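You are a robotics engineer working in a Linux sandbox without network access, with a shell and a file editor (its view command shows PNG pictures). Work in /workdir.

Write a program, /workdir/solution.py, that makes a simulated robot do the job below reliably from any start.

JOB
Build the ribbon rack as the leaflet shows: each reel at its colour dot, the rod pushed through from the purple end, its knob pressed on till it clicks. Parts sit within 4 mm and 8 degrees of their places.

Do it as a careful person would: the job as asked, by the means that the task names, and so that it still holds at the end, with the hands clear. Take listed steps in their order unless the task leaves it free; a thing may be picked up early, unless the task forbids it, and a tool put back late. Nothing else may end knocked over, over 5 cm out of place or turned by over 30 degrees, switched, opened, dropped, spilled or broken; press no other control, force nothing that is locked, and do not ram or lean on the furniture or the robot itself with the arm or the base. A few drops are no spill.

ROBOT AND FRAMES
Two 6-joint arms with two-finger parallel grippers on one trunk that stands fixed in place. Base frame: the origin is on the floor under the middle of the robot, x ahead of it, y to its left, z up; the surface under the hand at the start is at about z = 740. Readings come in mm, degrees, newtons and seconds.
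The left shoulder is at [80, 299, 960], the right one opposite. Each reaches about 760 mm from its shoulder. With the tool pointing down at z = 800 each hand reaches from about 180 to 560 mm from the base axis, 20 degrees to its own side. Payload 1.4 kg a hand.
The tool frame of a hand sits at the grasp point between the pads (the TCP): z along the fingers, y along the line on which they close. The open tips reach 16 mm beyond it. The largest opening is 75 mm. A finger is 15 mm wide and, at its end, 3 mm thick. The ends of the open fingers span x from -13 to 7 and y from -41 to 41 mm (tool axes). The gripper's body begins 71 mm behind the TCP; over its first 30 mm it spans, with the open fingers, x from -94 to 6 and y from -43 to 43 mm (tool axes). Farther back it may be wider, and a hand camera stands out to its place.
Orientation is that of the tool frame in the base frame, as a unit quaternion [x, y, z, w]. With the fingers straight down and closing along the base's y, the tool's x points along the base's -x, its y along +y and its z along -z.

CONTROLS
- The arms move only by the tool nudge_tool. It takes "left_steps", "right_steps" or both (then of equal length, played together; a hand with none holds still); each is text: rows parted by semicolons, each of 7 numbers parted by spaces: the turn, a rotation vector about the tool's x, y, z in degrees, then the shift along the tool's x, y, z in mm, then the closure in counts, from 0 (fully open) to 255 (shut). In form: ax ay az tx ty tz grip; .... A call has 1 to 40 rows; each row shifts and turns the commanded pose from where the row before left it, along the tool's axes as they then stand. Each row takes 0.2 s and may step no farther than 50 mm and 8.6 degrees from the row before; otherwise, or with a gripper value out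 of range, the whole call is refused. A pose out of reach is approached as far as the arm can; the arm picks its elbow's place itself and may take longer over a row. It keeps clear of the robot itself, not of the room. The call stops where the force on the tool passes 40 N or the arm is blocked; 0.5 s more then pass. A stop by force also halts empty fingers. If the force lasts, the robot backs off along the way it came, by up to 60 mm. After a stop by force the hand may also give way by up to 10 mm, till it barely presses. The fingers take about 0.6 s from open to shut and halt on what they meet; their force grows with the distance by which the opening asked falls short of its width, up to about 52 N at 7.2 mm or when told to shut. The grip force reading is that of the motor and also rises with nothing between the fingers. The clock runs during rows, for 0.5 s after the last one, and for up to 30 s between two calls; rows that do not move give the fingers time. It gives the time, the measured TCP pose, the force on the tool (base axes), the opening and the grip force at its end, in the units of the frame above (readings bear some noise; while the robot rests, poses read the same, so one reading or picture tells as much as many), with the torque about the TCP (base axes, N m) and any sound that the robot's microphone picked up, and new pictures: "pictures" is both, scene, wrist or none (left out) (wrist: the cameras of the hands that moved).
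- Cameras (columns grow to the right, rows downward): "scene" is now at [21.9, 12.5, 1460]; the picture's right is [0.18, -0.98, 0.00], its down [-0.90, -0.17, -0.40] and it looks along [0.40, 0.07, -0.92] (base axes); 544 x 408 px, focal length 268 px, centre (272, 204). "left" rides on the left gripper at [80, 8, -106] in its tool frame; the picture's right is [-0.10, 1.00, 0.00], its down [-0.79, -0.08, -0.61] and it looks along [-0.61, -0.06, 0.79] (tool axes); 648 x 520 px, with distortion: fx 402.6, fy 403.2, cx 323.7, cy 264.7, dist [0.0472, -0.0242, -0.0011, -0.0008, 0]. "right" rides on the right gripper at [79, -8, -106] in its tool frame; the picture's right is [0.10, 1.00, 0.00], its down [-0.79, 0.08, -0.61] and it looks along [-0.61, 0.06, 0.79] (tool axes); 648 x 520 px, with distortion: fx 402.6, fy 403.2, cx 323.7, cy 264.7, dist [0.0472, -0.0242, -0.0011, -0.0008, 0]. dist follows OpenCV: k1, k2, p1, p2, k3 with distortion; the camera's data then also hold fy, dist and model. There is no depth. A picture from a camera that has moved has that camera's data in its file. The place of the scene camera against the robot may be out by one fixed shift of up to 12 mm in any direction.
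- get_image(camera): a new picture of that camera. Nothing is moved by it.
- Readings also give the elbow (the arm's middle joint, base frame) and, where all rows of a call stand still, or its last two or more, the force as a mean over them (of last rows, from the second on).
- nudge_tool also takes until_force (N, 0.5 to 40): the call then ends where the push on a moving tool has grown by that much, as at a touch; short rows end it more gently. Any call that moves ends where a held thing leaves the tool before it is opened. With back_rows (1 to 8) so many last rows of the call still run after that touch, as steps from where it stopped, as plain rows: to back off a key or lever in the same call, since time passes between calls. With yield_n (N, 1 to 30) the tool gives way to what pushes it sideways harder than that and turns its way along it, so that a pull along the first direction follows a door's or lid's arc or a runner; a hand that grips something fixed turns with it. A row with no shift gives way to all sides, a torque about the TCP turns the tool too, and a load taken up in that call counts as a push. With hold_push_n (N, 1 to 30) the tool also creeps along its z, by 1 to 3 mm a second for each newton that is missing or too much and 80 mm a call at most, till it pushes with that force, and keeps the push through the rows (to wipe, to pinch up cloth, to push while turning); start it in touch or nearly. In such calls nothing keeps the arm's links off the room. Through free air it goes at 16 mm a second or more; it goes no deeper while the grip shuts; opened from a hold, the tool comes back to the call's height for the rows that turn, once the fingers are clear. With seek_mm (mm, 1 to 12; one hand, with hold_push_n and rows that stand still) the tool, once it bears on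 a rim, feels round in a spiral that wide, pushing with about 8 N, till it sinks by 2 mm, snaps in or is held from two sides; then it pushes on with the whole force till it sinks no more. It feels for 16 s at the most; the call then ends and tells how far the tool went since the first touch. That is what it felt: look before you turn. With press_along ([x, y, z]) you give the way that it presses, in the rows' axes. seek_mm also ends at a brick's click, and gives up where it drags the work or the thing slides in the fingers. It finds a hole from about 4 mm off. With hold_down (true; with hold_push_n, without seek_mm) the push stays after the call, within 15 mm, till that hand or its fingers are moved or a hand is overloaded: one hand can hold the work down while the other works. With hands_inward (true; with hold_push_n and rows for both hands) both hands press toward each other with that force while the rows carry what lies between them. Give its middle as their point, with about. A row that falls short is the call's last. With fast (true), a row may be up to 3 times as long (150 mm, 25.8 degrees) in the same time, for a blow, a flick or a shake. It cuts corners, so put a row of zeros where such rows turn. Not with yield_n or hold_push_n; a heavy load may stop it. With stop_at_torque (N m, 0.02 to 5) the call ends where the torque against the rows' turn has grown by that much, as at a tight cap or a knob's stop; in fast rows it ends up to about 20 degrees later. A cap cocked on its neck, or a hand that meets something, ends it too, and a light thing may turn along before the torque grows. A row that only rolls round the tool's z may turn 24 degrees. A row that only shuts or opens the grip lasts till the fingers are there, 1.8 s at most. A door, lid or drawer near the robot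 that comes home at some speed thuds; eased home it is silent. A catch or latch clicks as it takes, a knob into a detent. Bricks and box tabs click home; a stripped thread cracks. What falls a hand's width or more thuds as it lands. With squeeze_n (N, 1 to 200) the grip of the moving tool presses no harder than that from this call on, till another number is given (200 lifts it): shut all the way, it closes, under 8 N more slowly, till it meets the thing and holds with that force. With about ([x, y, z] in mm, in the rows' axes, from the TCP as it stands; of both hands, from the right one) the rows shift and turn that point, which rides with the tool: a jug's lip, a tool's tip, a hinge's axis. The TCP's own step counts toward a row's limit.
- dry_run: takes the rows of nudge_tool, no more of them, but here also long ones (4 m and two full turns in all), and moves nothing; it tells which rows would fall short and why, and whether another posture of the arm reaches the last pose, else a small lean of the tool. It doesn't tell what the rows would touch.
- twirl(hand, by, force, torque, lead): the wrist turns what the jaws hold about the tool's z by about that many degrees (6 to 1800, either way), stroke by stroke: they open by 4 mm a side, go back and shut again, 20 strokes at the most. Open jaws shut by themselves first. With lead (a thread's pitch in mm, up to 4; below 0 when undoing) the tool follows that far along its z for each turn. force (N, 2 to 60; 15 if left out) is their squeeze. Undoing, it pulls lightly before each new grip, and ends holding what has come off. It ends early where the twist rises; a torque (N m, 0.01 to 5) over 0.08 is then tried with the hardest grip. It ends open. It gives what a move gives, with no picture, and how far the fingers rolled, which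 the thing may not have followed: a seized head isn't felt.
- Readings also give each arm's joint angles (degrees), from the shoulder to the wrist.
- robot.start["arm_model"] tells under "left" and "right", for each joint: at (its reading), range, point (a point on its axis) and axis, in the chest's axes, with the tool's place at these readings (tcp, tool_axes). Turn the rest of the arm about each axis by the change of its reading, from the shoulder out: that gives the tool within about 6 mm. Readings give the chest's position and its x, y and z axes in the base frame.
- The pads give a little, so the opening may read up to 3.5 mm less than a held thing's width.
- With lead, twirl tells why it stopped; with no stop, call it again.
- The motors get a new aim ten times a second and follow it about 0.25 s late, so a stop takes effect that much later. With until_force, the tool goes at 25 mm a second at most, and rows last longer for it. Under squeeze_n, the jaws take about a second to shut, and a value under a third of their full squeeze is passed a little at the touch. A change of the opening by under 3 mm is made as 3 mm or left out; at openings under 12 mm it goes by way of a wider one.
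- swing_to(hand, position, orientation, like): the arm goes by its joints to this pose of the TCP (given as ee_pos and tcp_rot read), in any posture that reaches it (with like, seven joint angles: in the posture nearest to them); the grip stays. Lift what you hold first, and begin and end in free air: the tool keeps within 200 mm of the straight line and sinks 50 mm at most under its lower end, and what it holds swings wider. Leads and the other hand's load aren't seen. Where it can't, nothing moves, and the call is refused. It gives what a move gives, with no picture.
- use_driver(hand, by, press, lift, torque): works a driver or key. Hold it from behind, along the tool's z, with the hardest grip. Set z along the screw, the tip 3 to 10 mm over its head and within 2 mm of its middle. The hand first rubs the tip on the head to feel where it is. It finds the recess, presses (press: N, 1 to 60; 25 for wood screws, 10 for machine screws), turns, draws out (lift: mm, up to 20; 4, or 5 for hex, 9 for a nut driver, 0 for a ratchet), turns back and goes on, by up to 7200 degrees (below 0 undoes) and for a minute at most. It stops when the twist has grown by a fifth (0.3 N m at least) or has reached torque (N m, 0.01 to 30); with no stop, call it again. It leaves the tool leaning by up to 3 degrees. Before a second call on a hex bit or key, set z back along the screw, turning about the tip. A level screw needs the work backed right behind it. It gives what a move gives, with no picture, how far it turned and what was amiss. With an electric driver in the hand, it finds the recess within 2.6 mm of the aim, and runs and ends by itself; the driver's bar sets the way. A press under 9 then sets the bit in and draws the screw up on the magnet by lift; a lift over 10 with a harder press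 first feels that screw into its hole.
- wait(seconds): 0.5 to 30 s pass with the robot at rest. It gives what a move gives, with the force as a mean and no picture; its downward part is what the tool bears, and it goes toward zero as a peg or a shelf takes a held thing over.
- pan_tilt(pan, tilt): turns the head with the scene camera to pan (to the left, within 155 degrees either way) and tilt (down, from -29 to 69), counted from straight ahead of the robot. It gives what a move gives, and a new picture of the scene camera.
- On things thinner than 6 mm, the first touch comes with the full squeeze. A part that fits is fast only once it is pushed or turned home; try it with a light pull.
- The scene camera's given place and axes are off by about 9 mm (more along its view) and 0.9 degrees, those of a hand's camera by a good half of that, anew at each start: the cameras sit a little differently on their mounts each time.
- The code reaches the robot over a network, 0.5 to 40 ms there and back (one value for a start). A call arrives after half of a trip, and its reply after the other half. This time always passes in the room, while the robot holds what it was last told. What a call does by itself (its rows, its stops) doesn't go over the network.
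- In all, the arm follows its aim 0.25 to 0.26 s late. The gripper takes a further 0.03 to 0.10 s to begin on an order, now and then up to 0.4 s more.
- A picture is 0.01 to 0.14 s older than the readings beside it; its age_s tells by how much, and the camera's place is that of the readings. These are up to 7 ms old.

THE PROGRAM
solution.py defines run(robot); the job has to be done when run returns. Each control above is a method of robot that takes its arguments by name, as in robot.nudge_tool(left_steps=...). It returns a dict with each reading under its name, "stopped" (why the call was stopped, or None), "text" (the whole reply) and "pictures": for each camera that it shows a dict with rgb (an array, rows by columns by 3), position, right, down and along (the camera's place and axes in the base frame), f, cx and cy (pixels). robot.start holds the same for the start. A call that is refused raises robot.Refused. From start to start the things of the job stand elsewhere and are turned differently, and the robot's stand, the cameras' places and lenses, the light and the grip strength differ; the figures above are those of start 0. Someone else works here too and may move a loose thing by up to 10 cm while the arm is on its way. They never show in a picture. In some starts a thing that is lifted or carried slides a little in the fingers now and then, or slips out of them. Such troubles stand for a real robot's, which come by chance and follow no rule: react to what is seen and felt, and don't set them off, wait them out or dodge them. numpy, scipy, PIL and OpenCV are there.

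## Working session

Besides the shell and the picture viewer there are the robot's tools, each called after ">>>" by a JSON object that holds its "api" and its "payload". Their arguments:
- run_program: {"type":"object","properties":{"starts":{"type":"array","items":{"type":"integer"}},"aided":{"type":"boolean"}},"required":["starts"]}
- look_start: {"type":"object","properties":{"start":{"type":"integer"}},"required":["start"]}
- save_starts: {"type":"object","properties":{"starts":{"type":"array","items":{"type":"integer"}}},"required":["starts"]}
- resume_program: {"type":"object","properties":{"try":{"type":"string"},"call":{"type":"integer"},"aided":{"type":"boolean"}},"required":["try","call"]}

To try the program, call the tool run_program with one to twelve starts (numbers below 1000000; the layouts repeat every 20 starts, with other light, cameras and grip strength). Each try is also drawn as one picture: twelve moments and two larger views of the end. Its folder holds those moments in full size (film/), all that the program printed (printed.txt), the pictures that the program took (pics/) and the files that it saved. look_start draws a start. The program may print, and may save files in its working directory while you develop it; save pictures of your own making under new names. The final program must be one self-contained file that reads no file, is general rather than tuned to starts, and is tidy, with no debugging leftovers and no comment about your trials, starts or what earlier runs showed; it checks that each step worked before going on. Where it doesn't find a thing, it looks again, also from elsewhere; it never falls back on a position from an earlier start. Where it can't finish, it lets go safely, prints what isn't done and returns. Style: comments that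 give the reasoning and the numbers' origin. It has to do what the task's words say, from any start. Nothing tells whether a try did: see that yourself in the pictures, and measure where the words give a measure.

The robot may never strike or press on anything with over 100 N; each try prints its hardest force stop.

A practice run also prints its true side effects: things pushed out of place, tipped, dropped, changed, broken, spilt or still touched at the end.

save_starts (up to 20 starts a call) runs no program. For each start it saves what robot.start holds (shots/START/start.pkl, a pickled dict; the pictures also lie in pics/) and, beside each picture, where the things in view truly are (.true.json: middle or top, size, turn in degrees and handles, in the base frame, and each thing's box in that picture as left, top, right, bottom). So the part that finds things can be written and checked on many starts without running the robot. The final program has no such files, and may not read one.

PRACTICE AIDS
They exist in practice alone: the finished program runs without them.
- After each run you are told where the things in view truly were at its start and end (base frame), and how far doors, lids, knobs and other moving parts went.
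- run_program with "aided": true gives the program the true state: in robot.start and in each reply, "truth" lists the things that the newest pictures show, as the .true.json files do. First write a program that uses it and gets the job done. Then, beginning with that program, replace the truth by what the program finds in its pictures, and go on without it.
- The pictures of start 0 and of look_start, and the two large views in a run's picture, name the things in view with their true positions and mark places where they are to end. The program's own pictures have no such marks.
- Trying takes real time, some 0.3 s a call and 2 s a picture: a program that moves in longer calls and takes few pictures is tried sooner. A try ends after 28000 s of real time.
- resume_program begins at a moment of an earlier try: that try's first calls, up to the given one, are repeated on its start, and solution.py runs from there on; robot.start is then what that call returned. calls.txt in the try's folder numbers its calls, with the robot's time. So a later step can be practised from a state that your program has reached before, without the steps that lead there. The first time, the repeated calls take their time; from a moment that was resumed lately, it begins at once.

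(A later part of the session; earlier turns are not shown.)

```bash
cd /workdir; ls; wc dev/src/*; cat dev/mk.sh; cat dev/wrap.py; cat dev/exp_drop.py
```

```text
__pycache__
dev
pics
runs
shots
solution.py
start0
    81    248   1769 dev/src/1_geo.py
   212   1326   9435 dev/src/2_vision.py
   227   1522  10137 dev/src/3_shapes.py
   305   2048  15356 dev/src/4_arm.py
   214   1650  11160 dev/src/5_find.py
   279   1834  14449 dev/src/6_cell.py
   389   2789  21222 dev/src/6b_hands.py
   522   3217  25826 dev/src/7_job.py
  2229  14634 109354 total
#!/bin/bash
# mk.sh [extra files]: dev build -> solution.py ; dev/lib.py is the bare build
cd /workdir; cat dev/src/*.py > dev/lib.py; cat dev/lib.py "$@" dev/wrap.py > solution.py; python -m py_compile solution.py

# ======================================================== dev logging (not part of the program)
import pickle as _pk, time as _tm, traceback as _tb
np.set_printoptions(suppress=True, linewidth=220, precision=2)
_LOG = open('log.txt', 'w'); _VIEWS = []; _N = [0]
def log(*a): print(f'[{_N[0]}]', *a, file=_LOG, flush=True)
class _Robot:
    def __init__(s, r): s._r = r; s.start = r.start; s.Refused = r.Refused; s.truth = r.start.get('truth')
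    def __getattr__(s, k):
        f = getattr(s._r, k)
        def g(**kw):
            _snap(); _N[0] += 1
            r = f(**kw)
            if r.get('truth') and k == 'get_image': s.truth = r['truth']; _watch(s.truth)
            extra = [l for l in r.get('text', '').split('\n') if l and not l.startswith(('time', 'left_', 'right_', 'chest', 'head pan', 'left joints allow', 'right joints allow', 'taken', 'stops so far'))]
            if k == 'dry_run' and 'short' not in r.get('text', ''): return r
            if k != 'get_image' and (extra or r.get('stopped')): log('  >>', k, r.get('stopped'), '|'.join(extra)[:400])
            return r
        return g
def _pack(keep=0):
    for i, v in enumerate(_VIEWS[:len(_VIEWS) - keep]):
        if not isinstance(v, dict): _VIEWS[i] = dict(n=v.n, pic=v.pic, rgb=cv2.imencode('.png', v.rgb.astype(np.uint8))[1], pose=v.pose, free=cv2.imencode('.png', v.free)[1], marks=v.marks)
_V0 = View.__init__
def _vinit(s, pic, *g):
    _V0(s, pic, *g); s.n = _N[0]; s.pic = {k: v for k, v in pic.items() if k != 'rgb'}; s.marks = []; _VIEWS.append(s); _pack(3)
View.__init__ = _vinit
_F0 = Fit.__init__
def _finit(s, sights, T, *a, **k):
    _F0(s, sights, T, *a, **k)
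    for v, shape in sights:
        P, e, n, w = find_edges(v, s.pose, shape, 2)
        if len(P):
            uv = v.project(s.pose, P); v.marks.append((uv.astype(np.float32), (abs(np.sum((uv - e) * n, 1)) < 1) & (w > .15), s.pose, v.pose.copy()))
Fit.__init__ = _finit
_JL = []
_P0 = Cell.play
def _play(s, aims, pressing=False, **o):
    pre = {a: (a.motors(), a.aim.copy()) for a in aims}; r = False
    try: _P0(s, aims, pressing, **o); r = True
    finally:
      for a in aims: _JL.append(dict(n=_N[0], side=a.side, q0=pre[a][0], a0=pre[a][1], aims=np.array(aims[a]), q=a.motors(), ok=r, o=o, pressing=pressing, W=np.r_[a.read('wrist_force'), a.read('ft_torque')], J=a.chain(a.q())[1], T=a.pose(), t=s.reading['time']))
Cell.play = _play
_run = run
def run(robot):
    try: _run(_Robot(robot))
    except Exception: log(_tb.format_exc()); print(_tb.format_exc()[-600:])
    finally:
        _pack(); _pk.dump(_VIEWS, open('views.pkl', 'wb'))
        _pk.dump(_JL, open('joints.pkl', 'wb')); _snap(); _pk.dump(_STATES, open('states.pkl', 'wb'))
# ---- checkpoints: the job's state as it stands after each call (taken just before the next one)
import io as _io, base64 as _b64
_KINDS = {k.name: k for k in [END_PLATE, DIVIDER, ROD, KNOB, *REELS.values()]}
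_STATES = {}; _JOB = []
_C0 = Cell.__init__
def _cinit(s, robot): _C0(s, robot); _JOB[:] = [s]
Cell.__init__ = _cinit
def _snap():
    if not _JOB: return
    j = _JOB[0]
    def part(p): return None if p is None else (p.kind.name, {k: v for k, v in p.__dict__.items() if k != 'kind'})
    arms = [dict({k: v for k, v in a.__dict__.items() if k not in ('cell', 'robot', 'part')}, part=part(a.part)) for a in j.arms]
    rest = {k: v for k, v in j.__dict__.items() if k not in ('robot', 'reading', 'arms', 'left', 'right', 'built', 'loose') and not callable(v)}
    try: _STATES[_N[0]] = _pk.dumps(dict(arms=arms, rest=rest, built=[part(p) for p in j.built], loose=[part(p) for p in j.loose], reading={k: v for k, v in j.reading.items() if k not in ('pictures', 'truth')}))
    except Exception as e: pass
def restore(robot, blob, n):
    st = _pk.loads(_b64.b64decode(blob)); _N[0] = n
    def part(p):
        if p is None: return None
        q = Part.__new__(Part); q.__dict__.update(p[1]); q.kind = _KINDS[p[0]]; return q
    robot.start = dict(st['reading'], **{k: v for k, v in robot.start.items() if k not in ('arm_model',)})
    j = Job(robot); j.__dict__.update(st['rest']); j.built = [part(p) for p in st['built']]; j.loose = [part(p) for p in st['loose']]
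    for a, d in zip(j.arms, st['arms']): a.__dict__.update(d); a.part = part(d['part'])
    return j
# ---- truth watcher (aided runs)
_G0 = Cell.get_ready
def _ready(s):
    _watch(s.robot.start.get('truth', [])); _G0(s); log('ready', six(s.base))
    if 'rack base' in _SEEN: tb = _SEEN['rack base'][0]; _W[:] = [shift(tb[0], tb[1], 765.5) @ inv(s.base)]; log('true base', tb)
Cell.get_ready = _ready
_SEEN = {}; _W = [np.eye(4)]
def _watch(truth):
    j = _JOB[0] if _JOB else None
    for t in truth:
        if 'centre' not in t: continue
        c = np.array(t['centre'], float); old = _SEEN.setdefault(t['name'], [])
        held = None
        if j is not None:
            for a in j.arms:
                if a.part is not None:
                    mid = apply(_W[0] @ a.pose() @ a.grip, [0, 0, 0 if a.part.kind.round else 13])
                    if a.part.kind.name.split()[-1] in t['name'] and norm(mid - c) < 25: held = mid
        if held is not None: log('    T held', t['name'], c - held, t.get('yaw'), t.get('tilt')); continue
        if not any(norm(c - o) < 2.5 for o in old):
            if _N[0] > 45: log('    T new', t['name'], c, t.get('yaw'), t.get('tilt'))
            old.append(c)

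# ---- experiment: injected drops in the natural order
_RNG = [None]; _DROP = [None]; _DUE = [None]
_T0 = Hands.take
def _take(s, arm, part, *a):
    _T0(s, arm, part, *a)
    if _DROP[0] is None: return
    how, _DROP[0], rng = _DROP[0], None, _RNG[0]
    if how == 'n':
        _DUE[0] = arm, rng.uniform(.1, 1); return
    target = (-40, -140) if not part.kind.round else (-30, 135)
    s.rise(arm); here = arm.pose(); now = here @ arm.grip
    step = (apply(s.base, [*target, 0]) - now[:3, 3]) * [1, 1, 0] * rng.uniform(.75, 1)
    T = shift(here[:3, 3] + step) @ turn(38 * rng.choice([-1, 1]) * X + rng.uniform(-40, 40) * Z) @ frame(here[:3, :3])
    s.travel(arm, s.aloft(arm, T))
    log('DROP', part.kind.name, six(inv(s.base) @ arm.pose() @ arm.grip))
    arm.set_opening(part.kind.width + 5); s.robot.wait(seconds=1); arm.set_opening(0)
    raise Trouble('injected')
Hands.take = _take
_PL = Cell.play
def _pl(s, aims, pressing=False):
    if _DUE[0] and _DUE[0][0] in aims and _DUE[0][0].part is not None:
        arm, share = _DUE[0]; path = aims[arm][:40]
        if norm((arm.chain(path[-1])[0] - arm.chain(arm.aim)[0])[:2, 3]) > 40:
            _DUE[0] = None; k = max(1, int(share * len(path))); path = (path + path[-1:] * 2)[:k + 2]
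            rows = arm.rows(path).split('; '); c = int(255 * (1 - (arm.width() + 7) / 75))
            rows = rows[:k - 1] + [r.rsplit(' ', 1)[0] + f' {c}' for r in rows[k - 1:]]
            before = arm.motors(); s.note(s.robot.nudge_tool(**{f'{arm.side}_steps': '; '.join(rows)}, pictures='none')); arm.played(before, path, True, False)
            log('DROP', arm.part.kind.name, six(inv(s.base) @ arm.pose() @ arm.grip)); arm.set_opening(0)
            raise Trouble('injected')
    if _N[0] > 2300: raise RuntimeError('too long')
    _PL(s, aims, pressing)
Cell.play = _pl
def run(robot):
    job = Job(robot); job.get_ready(); _RNG[0] = rng = np.random.default_rng(int(abs(job.left.offsets[0]) * 1e5))
    steps = [(job.fit_plate, slot) for slot in SLOT_ORDER] + [(job.fit_reel, c) for c in reversed(DOT_Y)] + [(job.thread_rod,), (job.press_knob,)]
    drops = list(rng.permutation(['n', 'n', 't', None, None, None])) + list(rng.permutation(['n', 't', None, None, None])) + ['n', 'n']
    res = []
    for drop, step in zip(drops, steps):
        _DROP[0] = drop; n = _N[0]; log('TEST', drop, step[-1] if len(step) > 1 else '')
        try: job.attempt(*step); res.append(f'{drop or ""}{_N[0] - n}')
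        except Exception as e:
            log('FAILED', _tb.format_exc()[-700:]); res.append(f'{drop}{_N[0] - n} {e}'); job.give_up(); break
    print(*res)
```

```bash
cd /workdir; cat dev/src/6b_hands.py
```

```text
# ---------------------------------------------------------------- taking hold

HALFWAY = 50      # the cost of a set-down that needs a second turn


def rolled(T):
    """A round part's pose, rolled about its axis so that its z is up."""
    y = T[:3, 1]
    x = unit(np.cross(y, Z) + 1e-6 * X)
    return frame(np.array([x, np.cross(np.cross(x, y), x), np.cross(x, y)]).T, T[:3, 3])


def filled(hulls):
    """The corners of convex bodies, and points on the lines between them."""
    pairs = [(hull[::1 + len(hull) // 12], s) for hull in hulls for s in (.2, .5)]
    return np.vstack(hulls + [(s * P[:, None] + (1 - s) * P).reshape(-1, 3) for P, s in pairs])


class Chart:
    """Heights over the board, on a 2 mm grid seen from above."""

    def __init__(self, hulls):
        self.heights = np.zeros((400, 500), np.float32)
        for hull in sorted(hulls, key=lambda hull: hull[:, 2].max()):
            corners = np.c_[self.cells(hull)[::-1]].astype(np.int32)
            cv2.fillConvexPoly(self.heights, cv2.convexHull(corners), float(hull[:, 2].max() - BOARD_Z))

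    @staticmethod
    def cells(P):
        return np.round(P[:, 0] / 2).astype(int).clip(0, 399), np.round(P[:, 1] / 2 + 250).astype(int).clip(0, 499)

    @staticmethod
    def points():
        x, y = np.mgrid[0:800:2, -500:500:2]
        return np.stack([x, y, np.full(x.shape, BOARD_Z)], -1)

    def clearance(self, P):
        return (P[:, 2] - BOARD_Z - self.heights[self.cells(P)]).min()


def plain_mat(views, base):
    """The cells of a chart that these views show as bare mat. The holders have the mat's colour,
    and give themselves away by their edges."""
    points = Chart.points()
    near = norm(points - base[:3, 3]) < 180
    seen, marked = np.zeros((2, *near.shape), bool)
    for view in views:
        uv = view.project(np.eye(4), points)
        shown = view.shows(uv) & (view.pose[2, 3] - BOARD_Z > .5 * norm(points - view.pose[:3, 3]))
        colour = cv2.GaussianBlur(view.sample(uv), (0, 0), .8)
        greenish = shown & near & (redness(colour) < .05)
        if greenish.any():
            step = cv2.morphologyEx(light(colour), cv2.MORPH_GRADIENT, np.ones((3, 3), np.uint8))
            mat = np.median(colour[greenish], 0)
            inner = cv2.erode(shown.astype(np.uint8), np.ones((7, 7), np.uint8)) > 0
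            marked |= inner & ((step > .1) | (hue_step(colour, mat) > .08))
            seen |= inner
    return seen & ~marked


def pinches(part):
    """The ways to hold a part, as its pose, the width held and the tool's pose in its frame.
    The middle of the pads lies 9 mm beyond the TCP."""
    kind, pad = part.kind, shift(0, 0, -9)
    if kind.round:
        poses = [rolled(part.pose) @ turn(roll * Y) for roll in range(0, 360, 15)]
        faces = [(z, 0) for z in (8, 20) if kind in REELS.values()]
        edges = [(np.ptp(kind.hulls[0][:, 0]), 0 * Y, 0)]
        if kind is ROD:
            edges = [(kind.width, ROD_GRIP * Y, 0)] + [(8, y * Y, 0) for y in (-25, 15, 55)]
    else:
        poses = [part.pose]
        faces = [(z, spin) for z in (0, 12, 24) for spin in range(0, 360, 5)]
        edges = [(46, 0 * Z, 0), (54, 13 * Z, 90)]      # across the shoulders, and lengthwise; the sloping sides would slip
    grasps = [(kind.width, shift(z * Z) @ turn(spin * Y) @ hand_down(yaw) @ pad) for z, spin in faces for yaw in (0, 180)]
    grasps += [(width, shift(at) @ turn(spin * Y) @ turn(lean * X) @ hand_down(yaw) @ pad)
               for width, at, spin in edges for lean in np.arange(-147.5, 150, 5) for yaw in (90, -90)]
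    return [(pose, width, grasp) for pose in poses for width, grasp in grasps]


def set_downs(kind):
    """The attitudes in which a part may be let go, with their costs. Most are a little off the one
    that it is taken from, and it rocks into that: a plate from up to 32 degrees, a reel from 22 and
    the knob from 45. The costly ones are halfway stops, from which a second turn gets it there."""
    yaws = range(-180, 180, 15)
    if kind is ROD:
        tilts, yaws = [(0, -2.4 * X)], (0, 15, -15)
    elif kind is KNOB:
        tilts, yaws = [(abs(a) / 4, a * X) for a in (0, 15, -15, 28, -28)] + [(HALFWAY, 90 * X), (HALFWAY, -90 * X)], (0, 30, -30)
    elif kind.round:
        tilts = [(abs(a) / 2, a * X) for a in (0, 8, -8)] + [(HALFWAY, 90 * X), (HALFWAY, -90 * X)]
    else:
        tilts = [(abs(a) / 3, a * Y) for a in range(-24, 25, 6)]
    out = [(cost + 4 * abs(np.sin(np.radians(yaw))), turn(yaw * Z) @ turn(tilt)) for cost, tilt in tilts for yaw in yaws]
    if not kind.round:      # with its top to one side, where the wrist leans best
        out += [(HALFWAY, turn(yaw * Z) @ turn(ON_SIDE * s * Y)) for yaw in (90, -90) for s in (1, -1)]
        out += [(HALFWAY + 5, turn(yaw * Z) @ turn(90 * s * X)) for yaw in (90, -90) for s in (1, -1)]
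    return out


def on_mat(kind, attitude, spot):
    part = Part(kind, frame(attitude[:3, :3]))
    return shift(*(spot - part.middle())[:2], BOARD_Z - part.bottom()) @ part.pose


class Hands(Cell):
    """Picks parts up, and first sets right those that have fallen."""

    def place(self, part):
        return self.base @ part.pose if part in self.built else part.pose

    def holder(self):
        return next((arm for arm in self.arms if arm.part is not None), None)

    def refine(self, arm, part):
        """Looks at a part from just over it, where the arm's error is that of the grasp."""
        sights, fits = [(arm.look(), part.kind.seen(part.pose)[0])], []
        spread = 5, 5, 3, .3, .01 if part.kind.round else .5, 3
        for yaw in 0, -5, 5:
            if not any(fit.share > .85 for fit in fits):
                guess = best_shift(sights, part.pose @ turn(yaw * Z), (8, .8), (8, .8), (6, 2))
                fits.append(Fit(sights, guess, spread, (6, 3, 2), part.pose))
        fit = max(fits, key=lambda fit: fit.count)
        log('  refine', part.kind.name, six(inv(part.pose) @ fit.pose), fit.count, round(fit.share, 2))
        if fit.share < .5 or fit.count < 20:
            raise Trouble(f'the {part.kind.name} is not where it was')
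        part.pose = fit.pose

    def grip(self, arm, part, grasp, spare, width):
        """Goes down around the part and shuts. grasp is the tool's pose in the part's frame."""
        kind, pose = part.kind, self.place(part)
        T = pose @ grasp
        over = shift(24 * unit(Z - T[:3, 1] * T[2, 1])) @ T
        arm.move(over, step=15)
        arm.settle(over, within=(1.5, 3, 1.5), tries=2)
        arm.move(T, step=8)
        for _ in range(4):
            arm.settle(T, within=(1.2, 1.2, 1.5), tries=10)
            if abs(gap(T, arm.pose())[2]) > 2.5:
                log('  short', gap(T, arm.pose()), arm.read('wrist_force'))
                raise Trouble(f'the fingers do not get down around the {kind.name}')
            arm.set_opening(0)
            if arm.width() < width + 2:
                break
            log('  wide', arm.width(), six(inv(pose) @ arm.pose()), arm.read('wrist_force'))
            arm.set_opening(width + 2 * spare)     # they have met the rails that it lies between
            T = shift(0, 0, 1.5) @ T
        # Shut, the fingers have the part midway between them and square to them.
        off, across = six(grasp @ inv(arm.pose()) @ pose), grasp[:3, 1]
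        log('  took', kind.name, arm.width(), off)
        if not .8 * width - 1 < arm.width() < width + 2:      # the pads give, so the opening reads low
            raise Trouble(f'the fingers did not get the {kind.name}')
        arm.part, arm.span = part, arm.width()
        arm.grip = inv(grasp) @ shift(off[:3] - across * (off[:3] @ across)) @ turn(across * (off[3:] @ across))

    def take(self, arm, part, grasp, spare, aside):
        """Picks a part up. The fingers open by spare on either side; from aside the camera sees past them."""
        self.make_room(arm, self.place(part)[:3, 3])
        arm.set_opening(part.kind.width + 2 * spare)
        self.travel(arm, self.place(part) @ shift(aside) @ grasp)
        if part in self.built:
            self.see_base(arm)
        else:
            self.refine(arm, part)
        self.grip(arm, part, grasp, spare, part.kind.width)
        if part in self.built:
            self.built.remove(part)
            part.pose = self.base @ part.pose
        arm.move(shift(0, 0, 20) @ arm.pose(), step=5)

    def hand_pieces(self, arm, opening):
        """The hand's convex pieces: the two fingers' ends first, then their roots, body, camera and wrist."""
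        hulls = hand_hulls(opening)
        body, wrist = box((6, -94), (-55, 55), (-71, -101)), box((0, -90), (-45, 45), (-100, -220))
        return hulls[0:4:2] + hulls[1:4:2] + [body, apply(arm.mount, box((-22, 22), (-22, 22), (-25, 3))), wrist]

    def hand_points(self, arm, opening):
        """Points of the fingers' ends, and of all that lies behind them."""
        pieces = self.hand_pieces(arm, opening)
        return filled(pieces[:2]), filled(pieces[2:])

    def with_room(self, kind, plans):
        """The first of these plans, as fetch takes them, that keeps the hand off the board and the rack."""
        chart = Chart(self.rack())
        for plan in filter(None, plans):
            arm, pose, grasp, spare, _ = plan
            if chart.clearance(apply(pose @ grasp, np.vstack(self.hand_points(arm, kind.width + 2 * spare)))) > 0:
                return plan
        return None

    def open_mat(self, arm, part):
        """A chart of all that stands about the part, and a few spots of bare mat where this arm works well."""
        views = [self.survey(apply(self.base, [x, y * arm.sign, -BASE_HEIGHT])) for y in (0, 240) for x in (-85, 90)]
        plain = plain_mat([view for view in views if view], self.base)
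        chart, points = Chart(self.rack() + self.neighbours(part)), Chart.points()
        apart = 2 * cv2.distanceTransform((Chart(part.hulls()).heights == 0).astype(np.uint8), cv2.DIST_L2, 3)
        # What isn't bare mat is at least a holder, 16 mm high; some 50 mm beyond the mat leans the leaflet.
        chart.heights = np.maximum(chart.heights, 18 * (~plain & (apart > 28)))
        ahead = points[..., 0] - self.base[0, 3]
        edge = ahead[(plain.sum(1) < 20) & (ahead[:, 0] > 150), 0].min(initial=250)
        chart.heights = np.maximum(chart.heights, 4 * (ahead - edge - 45))
        bare = 2 * cv2.distanceTransform((plain & (chart.heights == 0)).astype(np.uint8), cv2.DIST_L2, 3)
        # An arm leans its hand most freely some 380 mm from its shoulder.
        merit = np.minimum(bare, 50) - .1 * abs(norm((points - arm.points[0])[..., :2]) - 380) - .02 * apart
        merit[bare < 28] = -np.inf
        spots = []
        while len(spots) < 6 and merit.max() > -np.inf:
            spots.append(points.reshape(-1, 3)[merit.argmax()])
            merit[norm(points - spots[-1]) < 60] = -np.inf
        log('  spots', [spot[:2] - self.base[:2, 3].round() for spot in spots])
        return chart, spots

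    def gets_to(self, arm, T):
        """Within 280 mm, the robot is asked whether its own body is in the way of T."""
        if any(norm(gap(T, failed)) < 20 for failed in arm.failed):
            return False
        with contextlib.suppress(OutOfReach):
            way = [self.aloft(arm, shift(T[:3, 3] * [0, 1, 0] + 330 * X) @ hand_down()), self.aloft(arm, T), T]
            if T[0, 3] > 280 or self.allows({arm: arm.lead(arm.plan(way, 30))}):
                return True
        arm.failed.append(T)
        return False

    def picks(self, arm, part, chart):
        """The grasps that the hand has room for: merit, the part's pose, width, grasp and spare."""
        hands, floor = {}, max(BOARD_Z, part.bottom() - 3) + .5
        for pose, width, grasp in pinches(part):
            T = pose @ grasp
            if T[2, 2] > -.5 or abs(T[2, 1]) > .75:
                continue
            for spare in 8, 3:
                if (width, spare) not in hands:
                    hands[width, spare] = self.hand_points(arm, width + 2 * spare)
                tips, rest = hands[width, spare]
                raised = shift(0, 0, max(0, floor - apply(T, tips)[:, 2].min())) @ T
                clear = chart.clearance(apply(raised, rest))
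                if (raised[2, 3] < T[2, 3] + 10 and clear > 1 and chart.clearance(apply(raised, tips)) > 0
                        and arm.room(raised) > 3):
                    yield min(clear, 10) + spare / 2 - 10 * abs(T[2, 1]) - 8 * T[2, 2], pose, width, inv(pose) @ raised, spare
                    break

    def meeting(self, giver, held, taker, grasp):
        """A pose of the part, 150 mm over the board, at which each hand comes from its own side; or None."""
        level = frame(Rotation.align_vectors([-Z], [unit(held[:3, 2] + grasp[:3, 2])])[0].as_matrix())
        sites = [shift(x, 0, BOARD_Z + 150) @ turn(-pitch * Y) @ turn(yaw * Z) @ level
                 for x, pitch in ((340, 0), (400, 10), (430, 35)) for yaw in range(0, 360, 15)]
        rooms = [(min(giver.room(T @ held), taker.room(T @ grasp)), T)
                 for T in sites if (T @ grasp)[1, 2] * giver.sign > .4]
        room, site = max(rooms, key=lambda each: each[0], default=(0, None))
        return site if room > 10 else None

    def plan_pass(self, arm, part, chart, plan):
        """The best grasp to take the part by that leaves room for the other hand's usual one,
        and where the two hands meet."""
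        kind, taker = part.kind, self.other(arm)
        usual = plan(Part(kind, shift(self.base[:3, 3] * [1, 1, 0] + 170 * taker.sign * Y) @ kind.rests[0]))
        if kind in (ROD, KNOB) or not usual:
            return None
        _, upright, grasp, spare, aside = usual
        pieces = self.hand_pieces(taker, kind.width + 2 * spare)
        solids = [ConvexHull(apply(T, piece)).equations for T in (grasp, shift(aside) @ grasp) for piece in pieces]
        for merit, pose, width, held, opened in sorted(self.picks(arm, part, chart), key=lambda pick: -pick[0]):
            for flip in turn(0 * Z), turn(180 * Z):
                hand = apply(flip @ held, np.vstack(self.hand_points(arm, width + 8)))
                if all((hand @ solid[:, :3].T + solid[:, 3]).max(1).min() > 5 for solid in solids):
                    site = self.meeting(arm, flip @ held, taker, grasp)
                    if site is not None and self.gets_to(arm, pose @ held):
                        log('  pass', arm.side, round(merit, 1), width, opened, six(site), (pose @ held)[:3, 2], (site @ flip @ held)[:3, 2], (site @ grasp)[:3, 2], arm.room(site @ flip @ held), taker.room(site @ grasp))
                        return pose @ flip, width, flip @ held, opened, site, usual
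        return None

    def pass_on(self, arm, site, usual):
        """Holds the part out at the site, where the other hand looks at it and takes it in its usual grasp."""
        taker, upright, grasp, spare, aside = usual
        self.swing(arm, site @ inv(arm.grip))
        part = Part(arm.part.kind, arm.pose() @ arm.grip)
        taker.set_opening(part.kind.width + 2 * spare)
        self.travel(taker, part.pose @ shift(1.6 * np.array(aside)) @ grasp)
        taker.way_out = taker.pose()
        taker.move(part.pose @ shift(aside) @ grasp, step=12)
        self.refine(taker, part)
        self.grip(taker, part, grasp, spare, part.kind.width)
        taker.way_out, part.pose, self.astray = None, upright, False
        self.let_go(arm, 4)
        arm.move(arm.pose() @ shift(0, 0, -60), step=10)
        self.park(arm)
        arm.set_opening(75)

    def plan_turn(self, arm, part, chart, spots, plan, dearest=np.inf):
        """The best grasp to take the part by and the pose to let it go in, such that plan can then
        take it, at once or after a second turn."""
        kind, points = part.kind, filled(part.kind.hulls)
        goals = [(cost + n, on_mat(kind, T, spot)) for cost, T in set_downs(kind) for n, spot in enumerate(spots)]
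        goals = [(cost, goal) for cost, goal in goals if cost < dearest and chart.clearance(apply(goal, points)) > -1]

        @functools.cache
        def leads_on(n):
            cost, goal = goals[n]
            if cost >= HALFWAY:
                return (self.plan_pass(arm, Part(kind, goal), chart, plan)
                        or self.plan_turn(arm, Part(kind, goal), chart, spots, plan, HALFWAY))
            return plan(Part(kind, shift(goal[:3, 3]) @ turn(np.degrees(np.arctan2(-goal[0, 1], goal[1, 1])) * Z)))

        options = []
        for merit, pose, width, grasp, spare in self.picks(arm, part, chart):
            hand = np.vstack(self.hand_points(arm, width + 8))
            for n, (cost, goal) in enumerate(goals):
                T = goal @ grasp
                if T[2, 2] < -.5 and (clear := chart.clearance(apply(T, hand))) > 0:
                    options.append((merit + min(clear, 8) - 8 * T[2, 2] - cost, n, T, (pose, width, grasp, spare, goal)))
        options.sort(key=lambda option: -option[0])
        for merit, n, T, option in options[:1500] + [each for each in options[1500:] if goals[each[1]][0] >= HALFWAY]:
            if (arm.room(T) > 3 and arm.room(self.raised(arm, T)) > 3 and leads_on(n)
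                    and self.gets_to(arm, option[0] @ option[2]) and self.gets_to(arm, T)):
                log('  turn', arm.side, round(merit, 1), round(goals[n][0], 1), option[1], option[3], six(inv(self.base) @ option[4]), (option[0] @ option[2])[:3, 2], T[:3, 2])
                return option
        return None

    def swing(self, arm, T):
        """Travels by way of the upright hand, so that the wrist never turns the long way round."""
        self.travel(arm, self.aloft(arm, shift((arm.pose() + T)[:3, 3] / 2 * [1, 1, 0]) @ hand_down()))
        self.travel(arm, T)

    def set_down(self, arm, goal, above):
        """Lowers the held part on to the mat from above mm over its goal, till it is felt to stand."""
        T, part = goal @ inv(arm.grip), arm.part
        self.swing(arm, shift(0, 0, above + 8) @ T)
        arm.settle(shift(0, 0, above) @ T, within=(3, 2, 1.2))
        free = arm.read('wrist_force')[2]
        for height in range(above - 3, -8, -3):
            arm.move(shift(0, 0, height) @ T, pressing=True)
            log('  down', height, gap(arm.pose(), T), arm.read('wrist_force'))
            if arm.read('wrist_force')[2] > max(free, 0) + 2:
                break
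        self.let_go(arm, 4)
        arm.move(shift(0, 0, 45) @ arm.pose(), step=8)
        arm.set_opening(75)
        self.swing(arm, self.aloft(arm, shift(goal[:3, 3]) @ hand_down()))
        part.pose, self.lost_at, self.astray = goal, goal[:3, 3], True
        self.loose.append(part)

    def set_right(self, part, plan, first=None):
        """Takes a part that lies amiss in whatever way it can be had. Then hands it over, or else sets it
        down on bare mat."""
        first = first or self.nearer(part.middle())
        for arm in first, self.other(first):
            chart, spots = self.open_mat(arm, part)
            self.park(self.other(arm))
            passing = self.plan_pass(arm, part, chart, plan)
            option = passing or self.plan_turn(arm, part, chart, spots, plan)
            if option:
                part.pose, width, grasp, spare, *then = option
                arm.set_opening(width + 2 * spare)
                arm.failed.append(part.pose @ grasp)       # unless it gets past the grip
                self.swing(arm, shift(0, 0, 35) @ part.pose @ grasp)
                self.grip(arm, part, grasp, spare, width)
                arm.failed.pop()
                self.astray = True      # in this grasp it is of no use
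                arm.move(shift(0, 0, 20) @ arm.pose(), step=5)
                return self.pass_on(arm, *then) if passing else self.set_down(arm, *then, 5)
        raise Trouble(f'the {part.kind.name} lies where no hand gets at it')

    def lay_down(self, arm):
        """Sets the held part on bare mat the way up that it was taken, to be looked at anew."""
        chart, spots = self.open_mat(arm, arm.part)
        for goal in (on_mat(arm.part.kind, arm.part.pose, spot) for spot in spots):
            T = goal @ inv(arm.grip)
            points = np.vstack([*self.hand_points(arm, arm.width() + 8), filled(arm.load())])
            if arm.room(T) > 3 and chart.clearance(apply(T, points)) > -2:
                self.park(self.other(arm))
                return self.set_down(arm, goal, 17)

    def fetch(self, kind, plan, arm=None):
        """Takes a part as plan has it: arm, the part's pose, grasp, spare and aside, or None if it can't."""
        for _ in range(4):
            part = self.find(kind, arm)
            how = plan(part)
            if how and not self.awkward:
                part.pose = how[1]
                self.take(how[0], part, *how[2:])
            else:
                self.awkward = False
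                self.set_right(part, plan, arm)
            for hand in self.arms:
                if hand.part is not None and hand.part.kind is kind:
                    self.astray, self.left.failed, self.right.failed = False, [], []
                    return hand
        raise Trouble(f'the {kind.name} can not be set right')
```

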